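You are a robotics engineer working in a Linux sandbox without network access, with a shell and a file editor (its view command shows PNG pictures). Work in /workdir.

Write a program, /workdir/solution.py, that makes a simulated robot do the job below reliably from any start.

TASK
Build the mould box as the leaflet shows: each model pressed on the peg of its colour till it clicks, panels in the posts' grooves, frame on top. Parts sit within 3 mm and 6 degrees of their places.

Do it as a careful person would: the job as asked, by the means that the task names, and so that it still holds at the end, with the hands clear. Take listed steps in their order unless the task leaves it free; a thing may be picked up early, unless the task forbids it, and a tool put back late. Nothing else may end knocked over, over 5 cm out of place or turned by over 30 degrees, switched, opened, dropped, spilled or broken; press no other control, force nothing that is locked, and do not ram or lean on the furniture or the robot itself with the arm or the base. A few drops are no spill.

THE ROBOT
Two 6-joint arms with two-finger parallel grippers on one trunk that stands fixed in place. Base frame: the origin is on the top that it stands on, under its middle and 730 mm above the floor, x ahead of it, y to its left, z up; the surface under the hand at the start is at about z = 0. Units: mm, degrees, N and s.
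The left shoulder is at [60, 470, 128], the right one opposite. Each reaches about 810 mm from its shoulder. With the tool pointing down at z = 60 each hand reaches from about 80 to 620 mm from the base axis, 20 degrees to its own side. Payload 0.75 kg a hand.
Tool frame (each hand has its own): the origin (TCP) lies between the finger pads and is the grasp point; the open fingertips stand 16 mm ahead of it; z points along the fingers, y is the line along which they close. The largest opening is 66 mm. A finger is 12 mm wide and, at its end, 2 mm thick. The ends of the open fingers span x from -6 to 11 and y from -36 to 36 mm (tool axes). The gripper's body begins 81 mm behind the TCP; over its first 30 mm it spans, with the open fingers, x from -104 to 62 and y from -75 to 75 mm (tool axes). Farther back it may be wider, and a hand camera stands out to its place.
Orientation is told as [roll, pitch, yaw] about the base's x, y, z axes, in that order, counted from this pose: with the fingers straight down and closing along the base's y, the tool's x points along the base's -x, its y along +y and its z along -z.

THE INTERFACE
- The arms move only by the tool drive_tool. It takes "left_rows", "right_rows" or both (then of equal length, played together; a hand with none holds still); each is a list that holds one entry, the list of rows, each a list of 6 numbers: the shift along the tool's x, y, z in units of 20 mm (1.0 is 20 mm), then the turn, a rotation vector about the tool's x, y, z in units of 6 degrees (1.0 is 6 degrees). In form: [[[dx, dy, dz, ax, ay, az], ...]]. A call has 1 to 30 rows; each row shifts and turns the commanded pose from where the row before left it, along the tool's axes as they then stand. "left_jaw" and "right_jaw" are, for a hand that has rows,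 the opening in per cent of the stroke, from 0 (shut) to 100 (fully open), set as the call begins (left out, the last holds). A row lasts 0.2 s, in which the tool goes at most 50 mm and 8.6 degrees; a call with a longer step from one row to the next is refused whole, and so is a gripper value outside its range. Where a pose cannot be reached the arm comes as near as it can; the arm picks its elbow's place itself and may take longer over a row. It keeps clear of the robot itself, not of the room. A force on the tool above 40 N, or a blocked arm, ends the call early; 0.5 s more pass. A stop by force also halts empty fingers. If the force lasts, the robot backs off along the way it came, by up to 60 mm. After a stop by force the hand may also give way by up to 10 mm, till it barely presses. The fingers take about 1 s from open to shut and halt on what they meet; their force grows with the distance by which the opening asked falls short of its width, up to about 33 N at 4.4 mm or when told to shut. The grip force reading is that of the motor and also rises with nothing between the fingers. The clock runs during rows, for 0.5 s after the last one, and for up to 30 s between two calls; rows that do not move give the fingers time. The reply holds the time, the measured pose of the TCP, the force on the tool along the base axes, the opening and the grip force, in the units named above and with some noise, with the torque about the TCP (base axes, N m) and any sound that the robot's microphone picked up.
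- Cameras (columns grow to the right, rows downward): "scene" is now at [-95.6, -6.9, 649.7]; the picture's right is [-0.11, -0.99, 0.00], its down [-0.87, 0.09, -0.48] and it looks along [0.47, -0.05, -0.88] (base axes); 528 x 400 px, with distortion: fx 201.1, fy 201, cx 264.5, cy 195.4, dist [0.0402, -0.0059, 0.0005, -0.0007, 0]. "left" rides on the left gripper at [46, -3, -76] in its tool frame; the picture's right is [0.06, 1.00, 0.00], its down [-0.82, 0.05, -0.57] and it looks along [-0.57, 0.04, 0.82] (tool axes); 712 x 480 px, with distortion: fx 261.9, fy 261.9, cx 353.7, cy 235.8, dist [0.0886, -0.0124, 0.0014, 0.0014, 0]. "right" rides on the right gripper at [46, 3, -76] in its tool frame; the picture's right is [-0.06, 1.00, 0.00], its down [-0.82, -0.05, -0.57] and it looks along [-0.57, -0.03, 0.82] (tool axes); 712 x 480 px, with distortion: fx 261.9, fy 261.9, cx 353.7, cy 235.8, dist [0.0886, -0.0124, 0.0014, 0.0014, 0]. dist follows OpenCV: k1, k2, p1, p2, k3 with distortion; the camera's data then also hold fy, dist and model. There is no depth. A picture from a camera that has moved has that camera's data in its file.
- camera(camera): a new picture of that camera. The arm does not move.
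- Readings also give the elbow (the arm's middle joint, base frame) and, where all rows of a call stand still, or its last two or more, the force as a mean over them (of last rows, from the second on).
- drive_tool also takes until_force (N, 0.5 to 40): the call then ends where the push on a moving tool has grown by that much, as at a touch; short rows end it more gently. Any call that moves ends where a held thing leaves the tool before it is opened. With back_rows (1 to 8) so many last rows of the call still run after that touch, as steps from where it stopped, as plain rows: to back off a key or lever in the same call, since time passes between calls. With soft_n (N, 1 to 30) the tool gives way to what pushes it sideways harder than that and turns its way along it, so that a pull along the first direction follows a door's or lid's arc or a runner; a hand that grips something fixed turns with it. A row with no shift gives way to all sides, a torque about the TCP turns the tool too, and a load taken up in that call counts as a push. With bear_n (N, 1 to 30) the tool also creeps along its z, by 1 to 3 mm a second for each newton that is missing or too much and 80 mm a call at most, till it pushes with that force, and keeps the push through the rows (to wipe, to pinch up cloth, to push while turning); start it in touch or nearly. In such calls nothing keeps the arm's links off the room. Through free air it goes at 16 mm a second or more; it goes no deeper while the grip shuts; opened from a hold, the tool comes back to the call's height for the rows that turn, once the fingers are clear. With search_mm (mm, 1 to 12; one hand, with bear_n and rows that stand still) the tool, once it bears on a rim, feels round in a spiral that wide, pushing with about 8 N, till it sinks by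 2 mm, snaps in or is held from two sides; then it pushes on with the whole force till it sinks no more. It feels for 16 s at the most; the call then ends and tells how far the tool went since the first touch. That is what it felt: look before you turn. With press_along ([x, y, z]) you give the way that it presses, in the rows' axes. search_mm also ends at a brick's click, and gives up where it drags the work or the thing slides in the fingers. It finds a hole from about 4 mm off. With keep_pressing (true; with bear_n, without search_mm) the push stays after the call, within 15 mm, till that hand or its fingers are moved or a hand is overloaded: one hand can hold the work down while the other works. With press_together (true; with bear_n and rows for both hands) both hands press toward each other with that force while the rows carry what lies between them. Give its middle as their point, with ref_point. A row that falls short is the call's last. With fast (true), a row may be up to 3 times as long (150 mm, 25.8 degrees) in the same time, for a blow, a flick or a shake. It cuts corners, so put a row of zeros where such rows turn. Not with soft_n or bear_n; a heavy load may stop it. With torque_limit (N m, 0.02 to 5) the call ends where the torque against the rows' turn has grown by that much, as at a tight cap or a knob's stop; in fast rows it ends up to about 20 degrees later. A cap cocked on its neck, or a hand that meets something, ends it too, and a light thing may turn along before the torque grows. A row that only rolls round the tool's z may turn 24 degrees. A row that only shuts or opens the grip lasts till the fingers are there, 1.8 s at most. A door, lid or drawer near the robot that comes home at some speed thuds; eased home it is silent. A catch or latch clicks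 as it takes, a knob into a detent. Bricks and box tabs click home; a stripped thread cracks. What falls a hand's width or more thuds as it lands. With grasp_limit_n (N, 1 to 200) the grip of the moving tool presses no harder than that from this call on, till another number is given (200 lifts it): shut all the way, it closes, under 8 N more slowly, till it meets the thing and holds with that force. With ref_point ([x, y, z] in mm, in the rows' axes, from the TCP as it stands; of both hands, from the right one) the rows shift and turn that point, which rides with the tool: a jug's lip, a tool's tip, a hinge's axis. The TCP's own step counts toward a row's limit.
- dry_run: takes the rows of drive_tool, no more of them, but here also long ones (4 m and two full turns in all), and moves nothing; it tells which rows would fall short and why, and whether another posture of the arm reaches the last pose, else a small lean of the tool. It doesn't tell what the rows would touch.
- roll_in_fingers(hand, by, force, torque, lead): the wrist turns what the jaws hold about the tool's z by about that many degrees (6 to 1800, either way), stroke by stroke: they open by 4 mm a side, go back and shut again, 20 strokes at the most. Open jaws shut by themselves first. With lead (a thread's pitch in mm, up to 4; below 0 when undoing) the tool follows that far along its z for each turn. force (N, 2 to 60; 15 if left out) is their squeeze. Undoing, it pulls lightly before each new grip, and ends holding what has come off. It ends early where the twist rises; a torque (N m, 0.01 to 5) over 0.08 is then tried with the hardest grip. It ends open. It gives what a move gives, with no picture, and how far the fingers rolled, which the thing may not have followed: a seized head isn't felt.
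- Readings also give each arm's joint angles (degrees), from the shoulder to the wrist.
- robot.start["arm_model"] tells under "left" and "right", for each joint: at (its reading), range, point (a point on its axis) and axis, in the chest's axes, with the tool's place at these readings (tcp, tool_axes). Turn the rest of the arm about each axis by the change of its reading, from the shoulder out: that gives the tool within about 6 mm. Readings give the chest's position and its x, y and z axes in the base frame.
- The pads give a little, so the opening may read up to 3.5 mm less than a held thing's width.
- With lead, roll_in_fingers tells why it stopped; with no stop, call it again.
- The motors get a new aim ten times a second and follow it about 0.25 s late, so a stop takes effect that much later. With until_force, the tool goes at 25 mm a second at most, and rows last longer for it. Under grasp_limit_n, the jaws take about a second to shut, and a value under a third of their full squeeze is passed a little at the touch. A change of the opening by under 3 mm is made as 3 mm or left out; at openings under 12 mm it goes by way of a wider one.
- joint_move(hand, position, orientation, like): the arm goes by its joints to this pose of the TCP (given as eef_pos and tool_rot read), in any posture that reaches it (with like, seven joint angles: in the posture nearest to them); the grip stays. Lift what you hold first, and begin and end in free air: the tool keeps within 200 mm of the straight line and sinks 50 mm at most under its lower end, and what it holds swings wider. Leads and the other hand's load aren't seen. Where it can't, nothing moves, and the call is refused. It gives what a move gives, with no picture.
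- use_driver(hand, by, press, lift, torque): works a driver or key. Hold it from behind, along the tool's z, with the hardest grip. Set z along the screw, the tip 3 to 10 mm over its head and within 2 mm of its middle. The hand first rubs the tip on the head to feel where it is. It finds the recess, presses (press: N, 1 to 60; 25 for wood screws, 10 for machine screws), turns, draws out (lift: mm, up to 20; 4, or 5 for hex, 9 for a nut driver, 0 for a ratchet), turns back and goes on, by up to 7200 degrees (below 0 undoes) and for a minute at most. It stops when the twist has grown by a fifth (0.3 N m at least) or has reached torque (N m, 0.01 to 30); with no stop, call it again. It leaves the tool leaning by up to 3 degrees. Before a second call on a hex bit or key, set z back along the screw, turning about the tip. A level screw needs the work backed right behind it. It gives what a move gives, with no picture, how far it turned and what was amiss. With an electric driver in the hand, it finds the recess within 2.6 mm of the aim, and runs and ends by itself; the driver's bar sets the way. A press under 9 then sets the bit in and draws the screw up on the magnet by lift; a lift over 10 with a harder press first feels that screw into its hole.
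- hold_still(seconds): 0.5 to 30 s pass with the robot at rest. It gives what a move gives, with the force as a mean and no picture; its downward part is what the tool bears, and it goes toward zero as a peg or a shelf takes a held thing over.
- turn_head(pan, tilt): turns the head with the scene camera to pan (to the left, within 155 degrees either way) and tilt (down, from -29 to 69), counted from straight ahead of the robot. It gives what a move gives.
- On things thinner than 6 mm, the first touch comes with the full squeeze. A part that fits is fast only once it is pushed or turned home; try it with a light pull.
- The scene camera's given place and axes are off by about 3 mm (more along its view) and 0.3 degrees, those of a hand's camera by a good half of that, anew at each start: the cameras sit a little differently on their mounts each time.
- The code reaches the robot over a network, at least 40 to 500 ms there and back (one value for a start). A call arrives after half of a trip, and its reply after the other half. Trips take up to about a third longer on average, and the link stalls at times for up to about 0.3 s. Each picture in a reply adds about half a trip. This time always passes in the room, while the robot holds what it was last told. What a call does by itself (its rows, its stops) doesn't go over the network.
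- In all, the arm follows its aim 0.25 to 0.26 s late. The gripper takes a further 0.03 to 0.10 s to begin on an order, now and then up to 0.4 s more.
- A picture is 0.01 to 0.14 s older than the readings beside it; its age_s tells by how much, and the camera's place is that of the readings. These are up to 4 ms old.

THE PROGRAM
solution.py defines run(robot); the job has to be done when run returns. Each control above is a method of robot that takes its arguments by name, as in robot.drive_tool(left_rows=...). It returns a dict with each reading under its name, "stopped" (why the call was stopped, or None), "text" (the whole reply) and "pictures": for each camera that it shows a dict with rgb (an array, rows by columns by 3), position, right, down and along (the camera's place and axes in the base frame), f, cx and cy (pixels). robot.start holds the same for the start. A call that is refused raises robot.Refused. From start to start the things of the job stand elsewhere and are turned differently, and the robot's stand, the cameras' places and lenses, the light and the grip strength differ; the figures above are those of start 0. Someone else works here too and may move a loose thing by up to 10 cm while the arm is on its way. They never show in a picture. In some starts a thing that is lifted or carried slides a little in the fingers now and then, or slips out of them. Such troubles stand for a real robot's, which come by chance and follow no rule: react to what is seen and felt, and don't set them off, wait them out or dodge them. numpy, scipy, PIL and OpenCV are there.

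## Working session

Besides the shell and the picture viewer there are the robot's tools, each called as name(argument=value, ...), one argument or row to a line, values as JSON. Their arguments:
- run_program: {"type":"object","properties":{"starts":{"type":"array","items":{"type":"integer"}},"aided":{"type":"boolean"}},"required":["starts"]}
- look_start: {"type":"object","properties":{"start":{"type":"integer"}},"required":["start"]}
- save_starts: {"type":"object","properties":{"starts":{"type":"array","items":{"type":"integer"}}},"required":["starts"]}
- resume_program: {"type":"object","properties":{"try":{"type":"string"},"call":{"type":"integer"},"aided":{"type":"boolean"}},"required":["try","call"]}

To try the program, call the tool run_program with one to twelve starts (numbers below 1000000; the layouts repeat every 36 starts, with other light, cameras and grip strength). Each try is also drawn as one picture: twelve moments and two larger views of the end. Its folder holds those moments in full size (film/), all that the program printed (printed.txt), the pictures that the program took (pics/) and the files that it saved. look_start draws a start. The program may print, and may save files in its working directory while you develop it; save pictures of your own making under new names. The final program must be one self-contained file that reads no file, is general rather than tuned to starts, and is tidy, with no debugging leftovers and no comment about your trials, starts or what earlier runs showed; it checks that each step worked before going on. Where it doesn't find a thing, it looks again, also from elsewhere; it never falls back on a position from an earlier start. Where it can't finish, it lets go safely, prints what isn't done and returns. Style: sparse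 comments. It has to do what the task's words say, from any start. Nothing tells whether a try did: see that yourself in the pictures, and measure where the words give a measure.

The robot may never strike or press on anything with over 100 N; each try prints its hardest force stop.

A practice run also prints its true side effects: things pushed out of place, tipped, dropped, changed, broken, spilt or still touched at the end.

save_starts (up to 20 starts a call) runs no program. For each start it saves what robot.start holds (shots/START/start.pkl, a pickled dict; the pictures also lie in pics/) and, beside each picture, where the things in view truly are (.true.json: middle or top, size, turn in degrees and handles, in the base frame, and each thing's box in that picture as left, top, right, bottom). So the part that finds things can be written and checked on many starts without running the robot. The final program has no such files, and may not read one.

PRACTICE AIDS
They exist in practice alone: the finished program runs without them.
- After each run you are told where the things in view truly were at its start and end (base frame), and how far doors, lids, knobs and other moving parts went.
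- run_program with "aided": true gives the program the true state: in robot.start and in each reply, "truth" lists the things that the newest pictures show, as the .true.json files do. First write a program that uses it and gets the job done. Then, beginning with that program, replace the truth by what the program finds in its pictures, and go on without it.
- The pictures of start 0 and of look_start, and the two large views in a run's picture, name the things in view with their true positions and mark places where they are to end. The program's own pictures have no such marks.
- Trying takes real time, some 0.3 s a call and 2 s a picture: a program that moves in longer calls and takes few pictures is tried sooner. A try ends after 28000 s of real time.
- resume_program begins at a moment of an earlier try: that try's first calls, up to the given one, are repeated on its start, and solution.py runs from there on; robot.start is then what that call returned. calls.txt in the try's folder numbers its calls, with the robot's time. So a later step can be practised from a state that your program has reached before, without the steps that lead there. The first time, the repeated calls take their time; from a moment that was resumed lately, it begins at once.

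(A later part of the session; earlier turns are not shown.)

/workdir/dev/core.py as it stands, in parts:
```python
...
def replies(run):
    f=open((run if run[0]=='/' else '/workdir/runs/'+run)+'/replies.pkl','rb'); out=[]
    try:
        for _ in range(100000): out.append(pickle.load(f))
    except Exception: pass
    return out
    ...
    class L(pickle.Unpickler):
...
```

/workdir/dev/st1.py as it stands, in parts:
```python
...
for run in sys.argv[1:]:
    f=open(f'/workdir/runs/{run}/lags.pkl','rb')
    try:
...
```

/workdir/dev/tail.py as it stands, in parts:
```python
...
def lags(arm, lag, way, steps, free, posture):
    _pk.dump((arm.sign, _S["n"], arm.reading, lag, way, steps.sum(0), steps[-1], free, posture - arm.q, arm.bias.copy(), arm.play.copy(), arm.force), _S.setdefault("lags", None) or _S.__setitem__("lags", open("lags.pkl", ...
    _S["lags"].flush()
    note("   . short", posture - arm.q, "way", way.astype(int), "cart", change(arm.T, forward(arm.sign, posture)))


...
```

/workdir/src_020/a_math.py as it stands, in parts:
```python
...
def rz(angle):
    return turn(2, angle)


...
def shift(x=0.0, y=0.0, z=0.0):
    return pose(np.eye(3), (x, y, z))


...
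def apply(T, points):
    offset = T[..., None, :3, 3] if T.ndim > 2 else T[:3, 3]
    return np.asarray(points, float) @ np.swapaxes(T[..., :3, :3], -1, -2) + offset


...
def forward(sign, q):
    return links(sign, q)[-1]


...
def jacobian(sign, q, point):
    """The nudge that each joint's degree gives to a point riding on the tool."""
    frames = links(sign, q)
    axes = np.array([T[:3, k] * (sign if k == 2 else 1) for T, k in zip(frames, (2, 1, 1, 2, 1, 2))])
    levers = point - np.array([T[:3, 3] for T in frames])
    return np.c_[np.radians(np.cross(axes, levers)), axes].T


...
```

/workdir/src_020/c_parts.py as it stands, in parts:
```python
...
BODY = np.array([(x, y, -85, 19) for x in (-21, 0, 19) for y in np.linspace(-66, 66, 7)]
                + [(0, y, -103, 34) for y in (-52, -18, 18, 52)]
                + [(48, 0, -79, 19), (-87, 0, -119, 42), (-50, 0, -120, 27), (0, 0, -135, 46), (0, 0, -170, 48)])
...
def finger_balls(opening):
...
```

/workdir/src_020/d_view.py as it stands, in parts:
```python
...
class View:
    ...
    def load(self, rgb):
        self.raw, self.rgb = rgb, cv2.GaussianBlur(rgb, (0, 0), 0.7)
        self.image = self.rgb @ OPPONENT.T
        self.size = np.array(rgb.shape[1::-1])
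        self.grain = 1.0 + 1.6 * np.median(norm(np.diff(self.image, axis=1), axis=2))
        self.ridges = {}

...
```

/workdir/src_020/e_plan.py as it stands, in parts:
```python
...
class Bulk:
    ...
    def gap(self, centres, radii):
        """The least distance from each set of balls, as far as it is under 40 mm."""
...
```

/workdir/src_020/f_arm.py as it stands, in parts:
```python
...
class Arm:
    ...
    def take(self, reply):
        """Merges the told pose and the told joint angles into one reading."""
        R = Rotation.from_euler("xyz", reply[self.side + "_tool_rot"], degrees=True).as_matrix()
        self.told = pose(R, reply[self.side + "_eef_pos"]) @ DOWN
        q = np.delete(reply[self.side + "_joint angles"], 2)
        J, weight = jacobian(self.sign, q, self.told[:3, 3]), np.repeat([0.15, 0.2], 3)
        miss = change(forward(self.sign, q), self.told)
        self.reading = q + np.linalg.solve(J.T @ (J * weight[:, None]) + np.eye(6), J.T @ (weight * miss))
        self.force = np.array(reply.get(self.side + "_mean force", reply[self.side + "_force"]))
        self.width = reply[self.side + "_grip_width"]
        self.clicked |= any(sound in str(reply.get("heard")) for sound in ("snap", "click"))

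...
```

```bash
cd /workdir && cat dev/mock.py dev/core.py dev/ed.py dev/plans.py dev/lg.sh
```

```text
import sys,runpy,time
sys.path.insert(0,'/workdir/dev')
from plantest import *
COL={'base':(112,112,114),'post':(50,53,58),'cask':(95,70,135),'buoy':(135,50,45),'capstan':(140,122,55),'long panel':(45,78,100),'short panel':(45,78,100),'frame':(145,72,40),'slotted block':(125,98,65),'leaflet':(150,150,150)}
def facets(h):
    H=ConvexHull(h); return h[H.simplices],H.equations[:,:3]
_F={}
def render(cam,pic,items):
    k=2; w,h=pic['rgb'].shape[1::-1]; im=np.full((h*k,w*k,3),160,np.uint8); back=inv(cam)
    def poly(P,c):
        p=apply(back,P); out=[]
        for a,b in zip(p,np.roll(p,-1,0)):
            if a[2]>10: out.append(a)
            if (a[2]>10)!=(b[2]>10): out.append(a+(b-a)*(10-a[2])/(b[2]-a[2]))
        if len(out)<3: return
        p=np.array(out); uv=((p[:,:2]/p[:,2:]*[pic['f'],pic['fy']]+[pic['cx'],pic['cy']])+.5)*k-.5
        cv2.fillConvexPoly(im,(np.clip(uv,-3e4,3e4)*16).astype(np.int32),tuple(map(float,c)),cv2.LINE_8,4)
    poly(np.c_[rectangle(180,330,270,0),np.zeros(4)],(75,115,95))
    todo=[]
    for layer,T,hull,c in items:
        key=id(hull)
        if key not in _F: _F[key]=(hull,*facets(hull))
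        _,tri,n=_F[key]; tri=tri@T[:3,:3].T+T[:3,3]; n=n@T[:3,:3].T
        d=norm(tri.mean((0,1))-cam[:3,3]); vis=((cam[:3,3]-tri[:,0])*n).sum(1)>0
        for t,m in zip(tri[vis],n[vis]): todo.append(((layer,m[2]>.9 if layer==0 else 0,-d),t,np.array(c)*(.72+.28*m@[.25,.35,.9])))
    for _,t,c in sorted(todo,key=lambda e:e[0]): poly(t,c)
    im=cv2.resize(im,(w,h),interpolation=cv2.INTER_AREA)+np.random.normal(0,1.2,(h,w,3))
    return np.clip(im,0,255).astype(np.uint8)
DISCS=[(np.vstack([circle(12,z,24,x)[:,:3] for z in(0,.4)]),COL[n]) for x,n in((-38,'buoy'),(0,'cask'),(38,'capstan'))]
FLOOR=block(-95,95,-75,75,-15,-10); lean=ry(26.5)
BARS=[apply(lean,block(-.5,0,*e)) for e in[(y-1.5,y+1.5,14,276) for y in(-101,1,102)]+[(-200,200,144.5,147.5),(-194,-106,34,106)]]
class Robot:
    class Refused(Exception): pass
    def __init__(s,st,faults=''):
        s.first,_=start(st%36); s.W=world(st%36); s.rng=np.random.default_rng(st); s.faults=faults; s.t=0; s.n=0; s.text=''
        s.A={}
        for h,sg in(('left',-1),('right',1)):
            T=pose(Rotation.from_euler('xyz',s.first[h+'_tool_rot'],degrees=True).as_matrix(),s.first[h+'_eef_pos'])@DOWN
            s.A[h]=dict(sg=sg,C=T,q=inverse(sg,T),off=s.rng.normal(size=6)*[1,1,1,1.5,1.5,2.5],nom=inv(T)@camera_pose(s.first['pictures'][h]),err=twist(s.rng.normal(size=6)*[1.5,1.5,1.5,.15,.15,.15]),w=66.,held=None)
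        s.base=[w for w in s.W if w[0] is BASE][0]
        s.start=s.reply(); s.start['pictures']={c:s.shot(c) for c in('scene','left','right')}
    def true(s,a): return forward(a['sg'],a['q']+a['off'])
    def shot(s,c):
        pic=dict(s.first['pictures'][c]); pic['dist']=np.zeros(5); items=[]
        if c=='scene': cam=camera_pose(pic)
        else:
            a=s.A[c]; T=forward(a['sg'],a['q'])@a['nom']; cam=s.true(a)@a['nom']@a['err']
            pic.update(position=T[:3,3],right=T[:3,0],down=T[:3,1],along=T[:3,2]); items+=[(4,s.true(a),h,(35,35,35)) for h in finger_shape(max(a['w'],0)).hulls]
        for k,T,_ in s.W:
            items+=[(0 if k in(BASE,LEAFLET,RACK) else 2,T,h,COL[k.name]) for h in k.shape.hulls]
            if k is BASE: items+=[(-1,T,FLOOR,(95,95,95))]+[(1,T,h,c) for h,c in DISCS]
            if k is LEAFLET: items+=[(1,T,h,(70,70,70)) for h in BARS]
        pic['rgb']=render(cam,pic,items); return pic
    def reply(s,stopped=None):
        r=dict(time=round(s.t,1),stopped=stopped,text=s.text,pictures={},heard='snap' if s.text else None); s.text=''
        for h,a in s.A.items():
            T=forward(a['sg'],a['q']); r[h+'_eef_pos']=list(T[:3,3].round(1)); r[h+'_tool_rot']=list(Rotation.from_matrix((T@DOWN)[:3,:3]).as_euler('xyz',degrees=True).round(1))
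            r[h+'_force']=[0,0,0]; r[h+'_joint angles']=list(np.insert(a['q'],2,0).round(1)); r[h+'_grip_width']=a['w']
        return r
    def sunk(s,w):
        k,T,_=w; b=inv(s.base[1]); low=apply(T,k.shape.corners)[:,2].min()
        for S in k.seats:
            d=apply(b@T,k.shape.middle)-apply(S,k.shape.middle)
            if norm(d[:2])<1.3: return -d[2],True
            if norm(d[:2])<9: return k.entry-d[2],False
        return -low,False
    def step(s,a):
        c=inverse(a['sg'],a['C']); _,_,el,_,wr,tl=links(a['sg'],c)
        c=c-(SAG.T*[np.degrees(jacobian(a['sg'],c,T[:3,3])[2])/1000 for T in(el,wr,tl,tl@shift(100))]).sum(0)*1.03
        assert within_limits(c)>-9,('limit',c)
        old=a['q']; a['q']=np.clip(old,c-PLAY*1.03,c+PLAY*1.03)+s.rng.normal(size=6)*.01
        if a['held'] and not a.get('fresh'):
            w,local=a['held']; k=w[0]; T=s.true(a)@local; b=s.base[1]
            foot=lambda T:apply(T,k.shape.middle)-[0,0,1]*np.array(k.shape.middle) if k not in MODELS else T[:3,3]
            ds=[foot(T)-foot(b@S) for S in k.seats]; d=min(ds,key=lambda d:norm(d[:2])); fix=np.zeros(3)
            if norm(d[:2])<9 and d[2]<k.entry:
                if norm(d[:2])<.8 and d[2]<k.entry-.3: a['in']=True
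                if a.get('in'):
                    fix=-d*[1,1,d[2]<0]
                    if k in MODELS and d[2]<-4: s.text='snap'
                else: fix[2]=k.entry-d[2]
            else:
                a['in']=False; fix[2]=max(0,-apply(T,k.shape.corners)[:,2].min())
            if fix.any():
                J=jacobian(a['sg'],a['q']+a['off'],foot(T))[:3]; C=np.diag(np.array([1,1e-3 if norm(fix)<4 else 1,1,1,1,.1])/STIFFNESS)
                a['q']=a['q']+C@J.T@np.linalg.solve(J@C@J.T,fix)
        if a['held']: a['held'][0][1]=s.true(a)@a['held'][1]
    def drive_tool(s,**k):
        s.n+=1; s.t+=.7; stopped=None
        for h,a in s.A.items():
            rows=k.get(h+'_rows',[[]])[0]; assert len(rows)<=30; a['rows']=len(rows); a['T0']=s.true(a)
            if h+'_jaw' in k:
                assert 0<=k[h+'_jaw']<=100.0001
                a['w']=k[h+'_jaw']*.66; a['held']=None; T=s.true(a)
                if a['w']==0:
                    for w in s.W:
                        p=apply(inv(w[1])@T,[2.5,0,11])
                        if w[0].grips and Bulk(w[0].bulk).gap(p[None,None],np.zeros(1))[0]<2:
                            g=min(((norm(change(S@g.T,inv(w[1])@T)),i,S@g.T,g) for i,(S,g) in enumerate(itertools.product(w[0].same,w[0].grips))))
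                            e=untwist(inv(T)@w[1]@g[2]); 
                            if w[0] not in MODELS: w[1]=T@twist(e*[1,0,1,0,1,0])@inv(g[2])
                            a['held']=(w,inv(T)@w[1]); a['w']=g[3].width-1; a['fresh']=True; break
            if 'bear_n' in k and rows and a['held']:
                w,local=a['held']; b=s.base[1]
                S=min(w[0].seats,key=lambda S:norm(apply(inv(b)@w[1],w[0].shape.middle)-apply(S,w[0].shape.middle)))
                w[1]=shift(*(apply(b@S,w[0].shape.middle)-apply(w[1],w[0].shape.middle)))@w[1]; a['q']=inverse(a['sg'],w[1]@inv(local))-a['off']; s.text='sound: click'; rows=[]
            for row in rows:
                d=np.array(row)*ROW; assert norm(d[:3])<=50 and norm(d[3:])<=8.6,d
                a['C']=a['C']@twist(d); s.t+=.2; s.step(a)
            if rows and h+'_jaw' not in k: a['fresh']=False
            if a['held'] and len(rows)>8:
                w,local=a['held']
                if 's' in s.faults and s.rng.random()<.15: print('MOCK slide',w[0].name); a['held']=(w,shift(s.rng.normal()*2,0,4)@ry(s.rng.normal()*4)@local); s.step(a)
                if 'd' in s.faults and s.rng.random()<.1:
                    B=Bulk(bulk(s.W,w)+PLINTHS)
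                    for _ in range(200):
                        p=w[1][:3,3]*[1,1,0]+s.rng.normal(size=3)*[50,50,0]
                        if B.gap(p[None,None]+[0,0,8],np.array([w[0].shape.radius]))[0]>0: break
                    w[1]=shift(*p)@rz(s.rng.random()*360)@w[0].rests[0 if w[0] in MODELS else -1]; a['held']=None; a['w']=0; stopped='the held thing left'; print('MOCK drop',w[0].name,p)
            if 'm' in s.faults and len(rows)>8 and s.rng.random()<.02:
                loose=[w for w in s.W if w[0] in MODELS+[POST,FRAME,BASE] and not any(b['held'] and b['held'][0] is w for b in s.A.values()) and (w is s.base or norm(w[1][:2,3]-s.base[1][:2,3])>100)]
                w=loose[s.rng.integers(len(loose))]; fam=[v for v in s.W if v is w or w is s.base and norm(v[1][:2,3]-w[1][:2,3])<90 and not any(b['held'] and b['held'][0] is v for b in s.A.values())]
                B=Bulk(MAST+PLINTHS+SURROUNDINGS+[p for v in s.W if not any(v is f for f in fam) for p in moved(v[1],v[0].bulk)])
                for _ in range(30):
                    M=shift(*s.rng.uniform(-70,70,2))
                    if B.gap(apply(M@w[1],w[0].shape.corners)[None],np.zeros(1))[0]>15:
                        for v in fam: v[1]=M@v[1]
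                        print('MOCK move',w[0].name,M[:2,3]); break
        return s.reply(stopped)
    def joint_move(s,hand,position,orientation,like=None):
        a=s.A[hand]; a['C']=pose(Rotation.from_euler('xyz',orientation,degrees=True).as_matrix(),position)@DOWN; a['rows']=9; s.step(a); return s.reply()
    def hold_still(s,seconds): return s.reply()
    def turn_head(s,pan,tilt): return s.reply()
    def camera(s,camera):
        s.n+=1; p=s.shot(camera); cv2.imwrite(f'pics/{s.n:03d}_{camera}.png',p['rgb'][...,::-1]); return {'pictures':{camera:p}}
if __name__=='__main__':
    st=int(sys.argv[1]); d=f'/tmp/mock{st}'; os.system(f'rm -rf {d}; mkdir -p {d}/pics'); os.chdir(d)
    r=Robot(st,''.join(sys.argv[2:])); runpy.run_path('/workdir/solution.py')['run'](r)
    for k,T,_ in r.W:
        if k.seats: print(k.name,min(norm(apply(inv(r.base[1])@T,k.shape.middle)-apply(S,k.shape.middle)) for S in k.seats).round(1),end='; ')
import glob,pickle,json,sys,os
def _load0(parts='abc'):
    for f in sorted(glob.glob('/workdir/src/*.py')):
        if os.path.basename(f)[0] in parts: exec(compile(open(f).read(),f,'exec'),globals())
_load0(os.environ.get('PARTS','abcdefghi'))
np.set_printoptions(precision=2,suppress=True,linewidth=170)
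def load(run,n):
    d=pickle.load(open(f'/workdir/runs/{run}/{n}.pkl','rb')); return d,list(d['pictures'].values())[0]
def canvas(rgb,z=2,gain=1.):
    return cv2.resize((255*np.clip(gain*rgb[...,::-1]/255.,0,1)**.7).astype(np.uint8),None,fx=z,fy=z,interpolation=cv2.INTER_CUBIC)
def dots(im,uv,z=2,col=(0,255,0),r=1.):
    for u in (np.asarray(uv)+.5)*z-.5:
        if abs(u).max()<1e4: cv2.circle(im,tuple((u*16).astype(int)),int(16*r),col,-1,cv2.LINE_AA,4)
    return im
def crop(im,c,h,z):
    x,y=(np.array(c)*z).astype(int); h=int(h*z)
    p=cv2.copyMakeBorder(im,2*h,2*h,2*h,2*h,0); x=np.clip(x,-h,im.shape[1]+h-1); y=np.clip(y,-h,im.shape[0]+h-1)
    return p[y+h:y+3*h,x+h:x+3*h].copy()
def sheet(ims,nc,name='a'):
    h=max(i.shape[0] for i in ims); w=max(i.shape[1] for i in ims)
    ims=[cv2.copyMakeBorder(i,0,h-i.shape[0],0,w-i.shape[1],0) for i in ims]
    while len(ims)%nc: ims.append(ims[0]*0)
    cv2.imwrite(f'/workdir/view/{name}.png',np.vstack([np.hstack(ims[i:i+nc]) for i in range(0,len(ims),nc)]))

def replies(run):
    f=open((run if run[0]=='/' else '/workdir/runs/'+run)+'/replies.pkl','rb'); out=[]
    try:
        for _ in range(100000): out.append(pickle.load(f))
    except Exception: pass
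    return out
_PF={}
def picfile(run,call):
    run=run if run[0]=='/' else '/workdir/runs/'+run
    if run not in _PF:
        R=replies(run); calls=[i for i,r in enumerate(R) if i and r[0]=='camera']
        files=sorted((f for f in glob.glob(run+'/pics/*.png') if int(os.path.basename(f).split('_')[0])>0),key=lambda f:int(os.path.basename(f).split('_')[0]))
        _PF[run]=dict(zip(calls,files[len(files)-len(calls):] if len(files)>len(calls)+1 else files))
    return _PF[run][call]

# ---- replaying states
def note(*a): pass
def show(*a): pass
def check(*a): pass
def checkpoint(*a): pass
KINDS={k.name:k for k in MODELS+[BASE,POST,FRAME,LEAFLET,LONG,SHORT,RACK]}
NAMES={"base":"mould base","post":"corner post","frame":"tie frame","long panel":"long side panel","short panel":"short side panel","cask":"model cask","buoy":"model buoy","capstan":"model capstan"}
def state(run,n,robot=None):
    class L(pickle.Unpickler):
        def persistent_load(s,key): return robot if key=='robot' else KINDS[key[5:]] if key.startswith('kind') else globals()[key[6:]]
    return L(open(f'/workdir/runs/{run}/state{n}.pkl','rb')).load()
def states(run): return sorted(int(os.path.basename(f)[5:-4]) for f in glob.glob(f'/workdir/runs/{run}/state*.pkl'))
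def picture(run,R,n):
    p=dict(list(R[n][2]['pictures'].values())[0]); p['rgb']=cv2.imread(picfile(run,n))[...,::-1]; return p
def truth_of(r,thing):
    c=[t for t in r['truth'] if t['name']==NAMES[thing.kind.name]]
    return min(c,key=lambda t:norm(np.array(t['centre'])-thing.middle)) if c else None
def sub(f,a,b):
    f='/workdir/'+f; s=open(f).read(); assert s.count(a)==1,(f,a,s.count(a)); open(f,'w').write(s.replace(a,b))
def between(f,a,b,new):
    f='/workdir/'+f; s=open(f).read(); assert s.count(a)==1,(f,a,s.count(a)); i=s.index(a); j=s.index(b,i+1) if b else len(s); open(f,'w').write(s[:i]+new+s[j:])
A,B,C,D,E,F,G,H,I='src/a_math.py src/b_shape.py src/c_parts.py src/d_view.py src/e_plan.py src/f_arm.py src/g_job.py src/h_work.py src/i_job.py'.split()
from fake import *
for s in map(int,sys.argv[1:]):
    j=fake(s); t0=time.time(); txt=[]
    for kind in MODELS+[POST,LONG,SHORT,FRAME]:
        for t in sorted(j.of_kind(kind),key=lambda t:-abs(t.middle[1])):
            hops=[]
            for hop in range(4):
                try: c=j.plan(t)
                except Trouble: hops.append('FAIL'); t.seat=[i for i in range(4) if i not in[u.seat for u in j.of_kind(kind)]][0]; t.put(j.base.T@kind.seats[t.seat],j.base); break
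                hops.append(('R' if c.sign>0 else 'L')+f'{c.cost:.1f}'); t.put(c.goal); t.seat=c.seat
                if c.seat is not None: break
            txt.append(kind.name[:4]+':'+'>'.join(hops))
    print(s,' '.join(txt),f'{time.time()-t0:.0f}s',flush=True)
#!/bin/bash
# lg.sh RUN [from [to]] : brief log
awk -v a=${2:-42} -v b=${3:-99999} '$1>=a && $1<=b' /workdir/runs/$1/log.txt | grep -v '   \. ' | grep -v 'fit [0-9]* base' | grep -v ' spots ' | sed -e 's/  */ /g' -e 's/\[ /[/g' -e 's/ False//' | cut -c1-${W:-130}
```

View /workdir/start0/pics/000_scene.png

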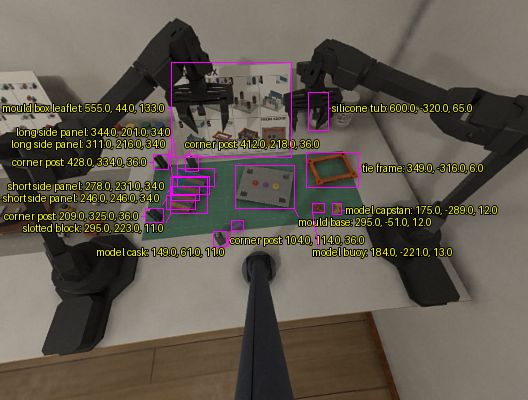

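```bash
cd /workdir && cp -r src src_020b 2>/dev/null; grep -H "left the\|Dropped" runs/01[89]*/log.txt runs/020*/log.txt | cut -c1-220; echo; grep -c "gripped" runs/019*/log.txt runs/020*/log.txt | tr '\n' ' '; echo; grep -H "SLID" runs/019*/log.txt runs/020*/log.txt | wc -l;  for r in runs/019* runs/020*; do echo -n "$(basename $r):$(grep -c SLID $r/log.txt) "; done; echo; grep -n "bear\|== capstan" runs/020_start14/log.txt | head -30 | cut -c1-170
```

```text
runs/019_start1/log.txt: 418 1002.4    . r 37 [ 407.  -211.5  179.2] F [1.7 1.  1. ] w 0.00 stopped in row 6 (right hand): the held thing left the tool; the commanded pose is now the measured one stopped in row 6 (right 
runs/019_start1/log.txt: 418 1002.4 !! TROUBLE Dropped the frame slipped out of the fingers

runs/019_start0/log.txt:12 runs/019_start1/log.txt:16 runs/019_start2/log.txt:14 runs/019_start3/log.txt:0 runs/019_start4/log.txt:14 runs/019_start5/log.txt:6 runs/020_start10/log.txt:12 runs/020_start11/log.txt:13 runs/020_start12/log.txt:14 runs/020_start13/log.txt:3 runs/020_start14/log.txt:12 runs/020_start15/log.txt:13 runs/020_start3/log.txt:0 runs/020_start5/log.txt:14 runs/020_start6/log.txt:12 runs/020_start7/log.txt:3 runs/020_start8/log.txt:14 runs/020_start9/log.txt:2 
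23
019_start0:0 019_start1:3 019_start2:3 019_start3:0 019_start4:1 019_start5:4 020_start10:3 020_start11:1 020_start12:2 020_start13:0 020_start14:0 020_start15:0 020_start3:0 020_start5:1 020_start6:2 020_start7:1 020_start8:2 020_start9:0 
131:  64  195.1 bear 5 [ 0.37  0.39  1.19 -0.38 -0.36  0.32] [-3.7 -5.1  4.2] False
134:  65  196.5 bear 10 [ 0.48  0.3   0.26 -0.48 -0.62  0.88] [-1.2  3.5 10.6] True
192:  92  260.9 bear 5 [-0.14 -0.51  1.43  0.27 -0.31  0.27] [3.5 3.7 3.5] False
195:  93  262.4 bear 10 [-0.31 -0.46  0.27  0.46 -0.2  -0.37] [1.2 2.4 8.6] True
203:  97  267.1 == capstan
244: 119  316.4 == capstan
266: 130  349.6 == capstan
287: 138  362.8 bear 5 [-0.14  0.39  0.91  0.51  0.07  0.26] [4.9 4.2 4.6] False
290: 139  364.3 bear 10 [-0.5   0.04  0.84  0.68  0.44 -0.12] [3.3 4.4 7.9] False
293: 140  365.7 bear 15 [-0.62 -0.22  0.74  0.98  0.56 -0.05] [ 9.2 13.4  9.1] False
296: 141  367.3 bear 20 [-0.63 -1.21  0.48  1.16  1.03 -0.48] [ 9.4 15.2 10.9] False
299: 142  368.8 bear 25 [-0.73 -1.29  0.2   1.46  1.22 -0.61] [10.2 17.2 14.9] False
575: 264  647.1 bear 4 [-0.67  1.19  0.11 -0.17  0.09 -0.18] [ 2.1 -5.3 -0.3] False
628: 287  698.7 bear 4 [-0.01  0.88  1.58  0.11  0.15 -0.07] [-6.6  8.3 -3.3] False
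```

```bash
cd /workdir && cat dev/fake.py dev/plantest.py dev/why.py; ls dev; python3 - <<'E'
import pickle
d=pickle.load(open('dev/body.pkl','rb')); print(type(d), len(d), d[0] if isinstance(d,list) else list(d)[:5])
E
```

```text
import sys,time; sys.path.insert(0,'/workdir/dev')
from mock import *
import core
core.trace=core.note=core.show=core.check=lambda *a:None
def fake(s):
    r=Robot(s); j=Job(r); j.things=[Thing(k,T) for k,T,_ in r.W]
    for t in j.things:
        t.studied=True
        if t.kind in(LONG,SHORT): t.put(t.T,j.of_kind(RACK)[0])
    return j
import sys,time
from scn import *
def world(s):
    d,t=start(s); W=[]
    K={'mould base':BASE,'corner post':POST,'tie frame':FRAME,'long side panel':LONG,'short side panel':SHORT,'slotted block':RACK,'mould box leaflet':LEAFLET,**{'model '+k.name:k for k in MODELS}}
    for x in t:
        k=K.get(x['name'])
        if k is None: continue
        T=shift(*x['centre'][:2])@rz(x['yaw'])
        if k is LEAFLET: T=T@rz(90)@shift(-96)
        else: T=T@k.rests[0]
        if k in(LONG,SHORT): T=shift(z=8)@T
        W.append([k,T,None])
    return W
def bulk(W,but): return MAST+SURROUNDINGS+[p for w in W if w is not but for p in moved(w[1],w[0].bulk)]
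def spots(kind,W,but,T):
    B=Bulk(bulk(W,but)+PLINTHS); out=[]
    rests=[np.eye(4)]
    cells=np.array([(x,y,20.) for x in range(110,460,45) for y in range(-260,270,45)])
    r=np.hypot(*kind.shape.high[:2])
    g=B.gap(cells[:,None],np.array([r+0.]))
    for c,gg in zip(cells,g):
        if gg<25: continue
        for R in ([rz(a)@kind.rests[0] for a in range(0,360,45)]+[np.eye(4)] if kind in MODELS else [rz(a) for a in range(0,360//min(len(kind.same),2),45)]):
            out.append((norm(c[:2]-(T[:2,3]+[300,-30])/2)/300+(40-gg)/30+np.random.rand()*.3,shift(*c[:2])@R))
    return sorted(out,key=lambda e:e[0])[:120]
if __name__=='__main__':
  for s in map(int,sys.argv[1:]):
    W=world(s); base=[w for w in W if w[0] is BASE][0]; t0=time.time(); txt=[]
    for kind in MODELS+[POST,LONG,SHORT,FRAME]:
        for w in sorted([w for w in W if w[0] is kind],key=lambda w:-abs(w[1][1,3])):
            hops=[]
            for hop in range(4):
                sp=[Space(sg,bulk(W,w)) for sg in(1,-1)]
                seats={i:base[1]@S for i,S in enumerate(kind.seats) if not any(v[0] is kind and v[2]==i for v in W)}
                c=Planner(kind,sp,40).plan(w[1],seats,spots(kind,W,w,w[1]))
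                if not np.isfinite(c.cost): hops.append('FAIL'); w[1]=list(seats.values())[0]; w[2]=list(seats)[0]; break
                hops.append(('R' if c.sign>0 else 'L')+f'{c.cost:.1f}'); w[1]=c.goal; w[2]=c.seat
                if c.seat is not None: break
            txt.append(kind.name[:4]+':'+'>'.join(hops))
    print(s,base[1][:2,3],' '.join(txt),f'{time.time()-t0:.0f}s',flush=True)
from core import *
def why(job,th):
    kind=th.kind
    for arm in job.arms:
        sp=job.space(arm,th); P=Planner(kind,[sp],kind.grips); T=(th.T@P.holds).reshape(-1,4,4); op=kind.grips[0].opening
        ok=(T[:,2,2]<-.45)&(abs(T[:,2,1])<.3); idx=np.flatnonzero(ok); T=T[ok]
        ways=[shift(z=h)@T for h in np.linspace(0,40,4)]+[T@BACKED]; q=inverse(sp.sign,np.stack(ways,1))
        spare=sp.spare(q).min(1); gap,height=(v.reshape(-1,5).min(1) for v in sp.room(q.reshape(-1,6),op))
        for i in np.argsort(-np.minimum(spare,np.minimum(gap,height+10)))[:7]:
            print(arm.side,'grip',idx[i]//len(kind.same),'lean %.0f roll %.0f'%(angle_between(T[i,:3,2],(0,0,-1)),np.degrees(np.arcsin(T[i,2,1]))),'spare %.0f gap %.0f h %.1f'%(spare[i],gap[i],height[i]),q[i,0].round(),q[i,4].round())
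if __name__=='__main__':
    job=state(sys.argv[1],int(sys.argv[2])); th=job.of_kind(KINDS[sys.argv[3]])[0]; print(th.T); why(job,th)
    print([ (t.kind.name,t.middle.round()) for t in job.things if norm(t.middle-th.middle)<250])
body.pkl
build.py
bundle.py
calfit.py
calset.pkl
calset.py
cam1.py
core.py
ed.py
exp1.py
exp2.py
exp3.py
exp4.py
exp5.py
exp6.py
exp7.py
fake.py
fits.py
fric.py
fric2.py
fric3.py
gbase.py
ggrip.py
gmodel.py
gpost.py
grest.py
ih2.py
ih3.py
ih4.py
ikfit.py
inhand.pkl
inhand.py
ins.py
j1.py
j2.py
j3.py
j4.py
j5.py
j6.py
lag1.py
lag2.py
lg.sh
lib0.py
lib1.py
m1.py
mock.py
noise.py
plans.py
plantest.py
prof.pkl
prof.py
prof2.py
ramp.py
scn.py
seat.py
seated.py
show.py
st1.py
t.py
t1.py
t2.py
tab.py
tail.py
top.py
twinset.pkl
twinset.py
v0.py
watch.py
why.py
<class 'tuple'> 2 [array([[110.59082814,  14.85197535, 105.56435396, -33.48425592,
         68.33258577, -91.06299166],
       [116.89335103, -14.06282537, 151.82705061,  -4.15346894,
         40.66989811, -66.36879171],
       [ 45.02864853, -25.84565782, 165.98873348,  25.57483021,
         16.36963956, -74.52013516],
       ...,
       [107.1183032 , -14.4052277 , 151.50591401,  -1.36739127,
         41.70783046,  88.69843738],
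       [  8.77222817, -48.60142968, 151.69587597,  14.62955715,
         80.38408937,  76.01770946],
       [ 90.4769102 ,  -5.05956407, 137.81424859, -17.91625558,
         86.10276832, -34.73396642]], shape=(1201, 6)), array([[  98.76641769,  -28.40655079,  135.06647372,  -17.69404069,
          57.1780256 , -129.49407207],
       [  99.17737992,  -29.88995427,  136.06482951,  -17.72330738,
          57.75999771, -129.22365651],
       [  99.61885744,  -31.39276003,  137.0381718 ,  -17.75371917,
          58.39364207, -128.93727542],
       ...,
       [  88.0270798 ,   -0.64273754,  132.51197511,  -19.43397221,
          86.36163538,  -36.7379002 ],
       [  88.57521219,   -1.6983839 ,  133.82055989,  -19.09741572,
          86.25727454,  -36.26891597],
       [  89.1497354 ,   -2.76104418,  135.11213301,  -18.7427282 ,
          86.17865438,  -35.79127129]], shape=(24915, 6))]
```

```bash
cd /workdir && for r in runs/019* runs/020*; do awk -v r=$(basename $r) '/== (cask|buoy|capstan|post|long|short|frame)/{k=$4} /bear/ && (k=="cask"||k=="buoy"||k=="capstan"){ $1="";$2=""; print r,k,$0} /entered/ && (k=="cask"||k=="buoy"||k=="capstan") && /True/{print r,k,"entered-click"}' $r/log.txt; done | sed -e 's/  */ /g' -e 's/\[ /[/g' | awk '{key=$1" "$2; if(key!=last && last!="") print prev; prev=$0; last=key} END{print prev}' | cut -c1-140; sed -n 280,303p runs/020_start14/log.txt | cut -c1-200
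```

```text
019_start0 cask bear 15 [0.47 -0.86 2.94 0.63 -0.26 -0.98] [7.1 14.8 8.4] True
019_start0 buoy bear 15 [0.28 -0.19 0.72 -0.38 0.58 0.56] [-4.1 -2.9 16.8] True
019_start0 capstan bear 15 [0.48 -0.72 -0.02 -0.15 0.09 1.84] [9.2 11. 6.8] True
019_start1 cask bear 15 [-0.76 -2.37 2.24 0.48 0.35 -1.03] [7.8 12. 9.8] True
019_start1 buoy bear 10 [0.24 -0.63 1.79 -0.77 0.54 -0.15] [-9.3 10. 7.2] True
019_start1 capstan bear 10 [0.67 0.09 -0.95 0.13 -0.52 0.56] [0.4 2.9 9.7] True
019_start2 cask bear 15 [0.86 0.18 0.24 0.35 -0.29 1.32] [3.1 4. 11.4] True
019_start2 buoy bear 15 [-0.02 0.14 1.16 0.86 0.49 1.32] [3.2 -4.3 15.9] True
019_start2 capstan bear 15 [-0.18 0.42 -1.02 0.28 0.4 -0.6 ] [-5.2 -6.3 14.3] True
019_start4 cask bear 15 [0.15 0.1 2.05 -0.06 -1.03 1.08] [0.6 0.3 16.2] True
019_start4 buoy bear 10 [0.28 -0.02 0.75 0.89 0.31 -1.51] [3.4 0.6 13.3] True
019_start4 capstan bear 10 [0.28 0.66 -1.23 0.11 -0.22 1.4 ] [-1.1 -2.5 10.2] True
019_start5 cask bear 10 [1.17 0.12 2.6 -0.37 -0.42 0.31] [-0.2 -1. 9.7] True
020_start10 cask bear 15 [-0.37 -0.16 -0.63 0.36 -0.11 -0.39] [5.5 4.3 8. ] True
020_start10 buoy bear 15 [-2.64 -1.58 0.15 -0.34 1. 1.11] [13.3 8.4 8.9] True
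020_start10 capstan bear 10 [0.31 -0.09 -0.82 0.19 -0.13 0.1 ] [-1.6 -2.7 9. ] True
020_start11 cask bear 25 [-0.8 -1.15 -0.81 -0.61 -0.86 0.96] [10.7 20.5 15.3] True
020_start11 buoy bear 20 [-0.57 -0.07 -0.3 -0.61 -0.64 2.07] [5.7 9. 12.4] True
020_start11 capstan bear 20 [-1.33 -1.64 -0.09 -1.07 -0.77 0.23] [6.8 9.4 13.9] True
020_start12 cask bear 10 [0.17 0.19 -1.29 -0.14 -0.6 0.34] [-2.7 -4.6 12.6] True
020_start12 buoy bear 10 [0.4 -0.16 2.43 0.14 0.29 -0.29] [-4. -3.6 12.3] True
020_start12 capstan bear 15 [0.19 -0.3 -0.08 0.03 -0.12 0.64] [-5. -9.1 16.5] True
020_start13 cask bear 15 [-0.01 0.09 -0.22 0.16 0.44 -1.02] [2.2 10.7 6.7] True
020_start13 buoy bear 10 [-0.02 -0.74 0.04 -0.01 -0.17 -0.38] [1.4 7.6 4.2] True
020_start14 cask bear 10 [0.48 0.3 0.26 -0.48 -0.62 0.88] [-1.2 3.5 10.6] True
020_start14 buoy bear 10 [-0.31 -0.46 0.27 0.46 -0.2 -0.37] [1.2 2.4 8.6] True
020_start14 capstan bear 25 [-0.73 -1.29 0.2 1.46 1.22 -0.61] [10.2 17.2 14.9] False
020_start15 cask bear 10 [-0.51 0.16 -0.35 0.4 0.15 -0.83] [1.5 6.1 6.7] True
020_start15 buoy bear 10 [-0.35 0. 0.19 0.33 0.42 -0.89] [-1. -0.5 10.1] True
020_start15 capstan bear 15 [0.34 0.21 0.38 -0.49 -0.1 1.48] [-1.1 -7.1 13.8] True
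020_start5 cask bear 10 [0.38 0.12 -0.42 0.33 -0.44 0.88] [0.2 -2.1 10.6] True
020_start5 buoy bear 10 [-0.08 -0.5 0.36 0.25 0.22 1.53] [5.3 6.4 4.5] True
020_start5 capstan bear 10 [-0.03 0.47 -0.67 0.11 -0.16 -0.13] [-2. -5.2 11.3] True
020_start6 cask bear 10 [0.01 -0.15 -0.23 -0. -0.26 0.38] [1.2 3.7 11. ] True
020_start6 buoy bear 15 [0.11 -0. 0.08 0. -0.37 0.71] [-0.8 -2.9 16.6] True
020_start6 capstan bear 10 [-0.11 0.08 -0.3 0.4 0.05 -1.13] [2. 2.5 8. ] True
020_start7 cask bear 15 [0.53 -0.12 0.85 0.02 -0.33 0.99] [0.5 -1.1 13.2] True
020_start7 buoy bear 10 [0.15 -0.04 0.01 0.34 -0.2 0.48] [-2.5 -1.9 12.3] True
020_start8 cask bear 15 [-0.29 0.15 0.43 0.3 0.57 0.65] [-2.6 -2.2 16. ] True
020_start8 buoy bear 15 [0.05 0.09 -0.03 0.22 -0.71 0.1 ] [4.7 7.2 10. ] True
020_start8 capstan bear 15 [0.29 0.17 0.62 0.31 -0.08 -0.11] [-3. 3.6 14.7] True
020_start9 cask bear 10 [0.7 0.96 0.27 0.42 0. -0.06] [0.4 -6.8 11.3] True
020_start9 buoy bear 5 [-0.4 1.02 0.56 0.11 -0.17 -0.25] [0. -3. 6.3] True
 136  359.4    . short [ 0.06 -0.03  0.04 -0.11 -0.17  0.03] way [-1  1  1  1 -1 -1] cart [ 0.03  0.16  0.05 -0.02 -0.18 -0.01]
 136  359.4 touch [0. 0.] [-0.09 -0.17  2.46  0.02  0.18  0.01] [ 1.3  0.5 -0.3]
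 137  361.3    . r 5 [359.7   4.3  35.5] F [2.  1.  1.1] w 22.50 
 137  361.3    . short [ 0.05  0.11  0.13 -0.21 -0.24  0.38] way [ 1  1  1  1 -1 -1] cart [-0.1  -0.54 -1.94 -0.23  0.08 -0.28]
 137  361.3 entered 0 [-0.01  0.43  0.98  0.23 -0.08  0.28] [2.  1.  1.1] False
 138  362.8    . r 4 [359.6   4.2  35.4] F [4.9 4.2 4.6] w 22.50 
 138  362.8    . short [ 0.1   0.05 -0.15 -0.63 -0.02  0.52] way [ 0  1  1  1 -1 -1] cart [ 0.07  0.13 -0.37 -0.28 -0.15  0.02]
 138  362.8 bear 5 [-0.14  0.39  0.91  0.51  0.07  0.26] [4.9 4.2 4.6] False
 139  364.3    . r 4 [359.3   3.8  35.3] F [3.3 4.4 7.9] w 22.50 
 139  364.3    . short [ 0.06  0.12 -0.22 -0.42  0.03 -0.09] way [ 0  1  1  1 -1 -1] cart [ 0.3   0.39 -0.39 -0.17 -0.37  0.37]
 139  364.3 bear 10 [-0.5   0.04  0.84  0.68  0.44 -0.12] [3.3 4.4 7.9] False
 140  365.7    . r 4 [359.3   3.4  35.2] F [ 9.2 13.4  9.1] w 22.50 
 140  365.7    . short [ 0.13  0.06 -0.19 -0.72 -0.06  0.72] way [ 0  1  1  1 -1 -1] cart [ 0.07  0.35 -0.34 -0.3  -0.12 -0.07]
 140  365.7 bear 15 [-0.62 -0.22  0.74  0.98  0.56 -0.05] [ 9.2 13.4  9.1] False
 141  367.3    . r 4 [359.3   2.4  34.9] F [ 9.4 15.2 10.9] w 22.50 
 141  367.3    . short [ 0.16  0.12 -0.27 -0.54 -0.04  0.  ] way [ 0  1  1  1 -1 -1] cart [-0.08  1.04 -0.2  -0.18 -0.47  0.43]
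 141  367.3 bear 20 [-0.63 -1.21  0.48  1.16  1.03 -0.48] [ 9.4 15.2 10.9] False
 142  368.8    . r 4 [359.3   2.2  34.5] F [10.2 17.2 14.9] w 22.50 
 142  368.8    . short [ 0.1   0.04 -0.2  -0.72  0.04  0.51] way [ 0  1  1  1 -1 -1] cart [ 0.06  0.17 -0.15 -0.3  -0.2   0.12]
 142  368.8 bear 25 [-0.73 -1.29  0.2   1.46  1.22 -0.61] [10.2 17.2 14.9] False
 143  370.3    . r 4 [359.7   2.3  35.3] F [2.87 3.42 2.39] w 22.50 
 143  370.3    . short [ 0.14  0.02 -0.06 -0.71 -0.07  0.8 ] way [0 0 0 0 0 0] cart [-0.4  -0.09 -0.76 -0.37 -0.   -0.13]
 144  371.4    . r 1 [359.7   2.1  35. ] F [ 1.61  2.45 -0.53] w 39.50 
 145  373.5    . r 7 [360.5   0.8  68.7] F [-1.5 -0.7 -2.7] w 39.50 
```

```bash
cd /workdir && W=170 dev/lg.sh 019_start1 400 470 | head -40; cat > dev/t.py <<'E'
from core import *
bad,good=pickle.load(open('body.pkl','rb'))
print(len(bad),len(good))
balls=np.vstack([finger_balls(66),BODY])
for ap,dg,h in ((110,116,74),(113,113,74),(116,116,76),(118,120,78),(120,120,80)):
    K=Bulk([(shift(60,-470,h/2)@rz(a),np.array([ap if a%90==0 else dg,46,h/2]),0) for a in (0,45,90,135)])
    g=lambda q:K.gap(apply(forward(1,q),balls[:,:3]),balls[:,3])
    a,b=g(bad),g(good)
    print(ap,dg,h,'bad gap pct',np.percentile(a,[0,10,50,90,99,100]),'good',np.percentile(b,[0,1,10]))
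E
cd dev && python3 t.py
```

```text
 400 961.6 bear 4 [-1.09 0.39 0.77 -0.14 -0.13 0.09] [-3.8 8.3 -1.5]
 404 966.2 fit 111 seated short panel 0.92 408 [283.68 -96.14 15.12] [0.05 0.58 -1.76 -0.03 -0.19 -0.04]
 404 966.2 == frame
 404 966.2 plan frame 0.00 1 0 [338.05 -52.7 68. ] lean 0.00 0.00
 410 988.0 fit 112 frame 0.90 1317 [409.82 -259.61 0.82]
 416 997.6 gripped 13.30 14 [-0.15 -0.55 -0.39 0.48 0.48 0.04]
 418 1002.4 !! TROUBLE Dropped the frame slipped out of the fingers
 422 1012.0 fit 113 leaflet 0.76 948 [519.04 20.28 -0.32]
 422 1012.0 fit 115 slotted block 0.00 0 [0. 0. 0.]
 422 1012.0 fit 116 frame 0.70 513 [401.54 -235.1 -0.04]
 422 1012.0 world leaflet[588. 17. 137.]-3:-1 base[338. -53. 8.]-141:5 slotted block[405. 186. 11.]-111:-1 short panel[392. -9. 42.]-51:4 short panel[284. -97. 42.]-51:5 
 422 1012.0 == frame
 422 1012.0 plan frame 0.00 1 0 [338.05 -52.7 68. ] lean 0.00 0.00
 426 1031.5 fit 117 frame 0.91 1338 [405.18 -234.08 0.67]
 432 1041.4 gripped 13.30 14 [1.79 -1.14 -2.28 0.49 0.35 0.02]
 435 1052.3 == frame
 436 1052.3 fit 118 held frame 0.74 1003 [0.47 50.25 19.94] [-0.12 0.2 -0.13] [-0.57 0.02 -0.07] 
 440 1060.0 hover [0.9 -1.74 13.8 -0.35 -0.04 0.04]
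 441 1062.3 entered 0 [0.96 0.38 2.22 0.04 -0.24 0.05] [3. 3.3 3.8]
 442 1063.7 bear 4 [1.05 0.39 2.22 0.08 -0.27 0.12] [-1.1 0.6 2.6]
 446 1068.3 fit 121 seated frame 0.87 1339 [338.55 -49.83 68.86] [0.29 0.07 0.43 -0.6 -0.32 -0.03]
1201 24915
110 116 74 bad gap pct [-31.31  -8.35   3.38  40.    40.    40.  ] good [-22.04   3.21  20.39]
113 113 74 bad gap pct [-29.07  -8.4    2.61  40.    40.    40.  ] good [-19.14   3.85  20.66]
116 116 76 bad gap pct [-32.27 -11.11  -0.39  40.    40.    40.  ] good [-22.48   0.63  17.94]
118 120 78 bad gap pct [-35.35 -13.18  -3.12  40.    40.    40.  ] good [-26.7   -2.2   15.08]
120 120 80 bad gap pct [-35.84 -14.83  -4.62  40.    40.    40.  ] good [-26.75  -4.03  13.24]
```

```bash
cd /workdir/dev && cat > t.py <<'E'
from core import *
rows=[]
for run in sorted(glob.glob('/workdir/runs/019*')+glob.glob('/workdir/runs/020*')):
    R=replies(run); L={}
    f=open(run+'/lags.pkl','rb')
    try:
        for _ in range(9999):
            e=pickle.load(f); L[e[1]]=e
    except EOFError: pass
    bears=[(int(l.split()[0]),int(l.split()[3]),'True' in l) for l in open(run+'/log.txt') if ' bear ' in l]
    for (n,f_,ck),(n2,f2,ck2) in zip(bears,bears[1:]):
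        if n2!=n+1 or ck2: continue
        out=[]
        for k in (n,n2):
            sg,_,q,lag=L[k][:4]; side='right' if sg>0 else 'left'; r=R[k][2]
            F=np.array(r.get(side+'_mean force',r[side+'_force'])); M=np.array(r[side+'_moment'])
            T=forward(sg,q); J=jacobian(sg,q,T[:3,3])
            tau=np.degrees(F@J[:3])/1000+M@J[3:]
            out.append((lag,tau,q))
        rows.append((np.radians(out[1][0]-out[0][0]),out[0][1]-out[1][1],out[0][2]))
a=np.array([r[0] for r in rows]); b=np.array([r[1] for r in rows]); print(len(a))
for j in range(6):
    K=a[:,j]@b[:,j]/(a[:,j]@a[:,j]); print(j,'K',K.round(1),'ratio of sums',(b[:,j]@np.sign(a[:,j])/abs(a[:,j]).sum()).round(1),'res',np.std(b[:,j]-K*a[:,j]).round(2),'rms tau',np.sqrt((b[:,j]**2).mean()).round(2))
for r in rows: print(np.degrees(r[0]),r[1],r[2][1:3].round())
E
python3 t.py
```

```text
29
0 K -72.9 ratio of sums 96.0 res 0.77 rms tau 0.78
1 K 212.6 ratio of sums 221.3 res 1.51 rms tau 2.5
2 K 230.3 ratio of sums 259.8 res 1.77 rms tau 2.44
3 K 47.8 ratio of sums 52.6 res 0.41 rms tau 0.55
4 K 66.1 ratio of sums 113.6 res 0.69 rms tau 0.84
5 K 2.3 ratio of sums 2.6 res 0.05 rms tau 0.05
[ 0.06  0.47  0.33 -0.08  0.07 -0.08] [ 0.11  1.05  1.3  -0.17  0.33  0.05] [ 17. 114.]
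[ 0.02  0.45  0.32  0.6  -0.81 -0.38] [-0.22  1.55  1.35  0.81  0.11  0.02] [54. 57.]
[ 0.15  0.51  0.47 -0.27 -0.1   0.38] [ 0.78  1.3   1.87  0.4  -0.38 -0.06] [ 14. 126.]
[-0.02  0.58  0.32  0.09  0.34 -0.39] [-0.54  1.57  2.1  -0.54  0.54 -0.01] [ 20. 109.]
[ 0.11  0.57  0.38  0.03 -0.07  0.31] [ 0.37  2.32  2.14  0.69 -0.05  0.01] [ 22. 110.]
[ 0.18  0.58  0.38 -0.04 -0.45  0.21] [ 0.46  2.96  0.62  0.3  -1.19  0.11] [ 22. 119.]
[-0.02  0.65  0.06 -0.59 -0.23  0.1 ] [ 0.09  2.87  0.79 -0.56 -0.86 -0.  ] [47. 66.]
[-0.06  0.39  0.18  0.61 -0.29 -0.02] [-0.28  2.71  1.78  0.59 -0.37  0.02] [ 16. 114.]
[ 0.07  0.52  0.28 -0.73  0.09  0.3 ] [ 0.89  2.72  3.75 -0.65  0.59  0.05] [ 12. 121.]
[ 0.08  0.54  0.41 -0.72 -0.75  1.17] [ 0.71  2.5   4.41  0.31 -1.51 -0.03] [ 15. 127.]
[-0.03  0.59  0.53  0.34  0.07 -0.09] [ 0.31  1.49  2.15  0.52  0.85 -0.02] [38. 80.]
[-0.03  0.61  0.44  0.36  0.09  0.08] [-0.3   1.17  1.17  0.24  0.36  0.  ] [38. 80.]
[ 0.07  0.56  0.51  0.16  0.23 -0.07] [-0.6   3.99  3.8   0.68  1.23 -0.06] [38. 80.]
[-0.07  0.54  0.35  0.83  0.02 -0.32] [0.13 2.07 2.44 0.81 0.46 0.04] [35. 86.]
[ 0.04  0.59  0.36  0.39  0.21 -0.07] [-0.11  2.71  2.36  0.58  0.42  0.03] [35. 86.]
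[ 0.    0.65  0.59  0.16 -0.03  0.  ] [ 2.29 -3.9  -4.2  -0.32 -1.94  0.  ] [50. 56.]
[-0.05  0.53  0.33  0.79  0.59 -0.09] [-0.38  4.05  3.15  0.71  1.08  0.04] [50. 56.]
[ 0.06  0.47  0.32  0.27 -0.8  -0.1 ] [-0.49  2.69  1.57  0.97 -0.38  0.05] [52. 59.]
[-0.01  0.56  0.35 -0.3  -0.07 -0.58] [-0.6   1.65  2.23 -0.55 -0.01  0.02] [ 25. 105.]
[-0.04  0.62  0.37 -0.08  0.29 -0.61] [-0.65  2.    1.11 -0.46  0.01 -0.05] [31. 91.]
[ 0.08  0.5   0.47 -0.58  0.14  0.8 ] [-0.03  1.54  3.69 -0.62  1.42  0.08] [31. 91.]
[ 0.03  0.61  0.35 -0.12  0.2  -0.72] [-0.26  1.32  1.28 -0.46  0.33 -0.09] [31. 92.]
[-0.06  0.47  0.51 -0.47  0.23  0.5 ] [-0.35  2.41  2.04 -0.37  0.2   0.12] [31. 92.]
[ 0.11  0.48  0.65  0.02 -0.63  0.26] [-0.63  1.74  0.47  0.19 -0.58  0.06] [45. 72.]
[ 0.23  0.45  0.7  -0.21 -0.8   0.18] [-2.48  4.28  3.72  0.85  0.5   0.01] [46. 67.]
[-0.05  0.45  0.3   0.49 -0.35 -0.  ] [-0.66  1.97  0.54  0.09 -0.48 -0.  ] [ 25. 100.]
[ 0.08  0.5   0.34  0.17 -0.53  0.59] [ 0.31  1.43 -0.78  0.08 -1.74  0.03] [49. 55.]
[ 0.02  0.56  0.34  0.31  0.21 -0.01] [-0.76  3.3   3.93  0.7   0.95 -0.08] [29. 94.]
[ 0.06  0.52  0.52  0.22 -0.36  0.39] [-0.38  2.48  1.13  0.42 -0.27 -0.02] [52. 55.]
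```

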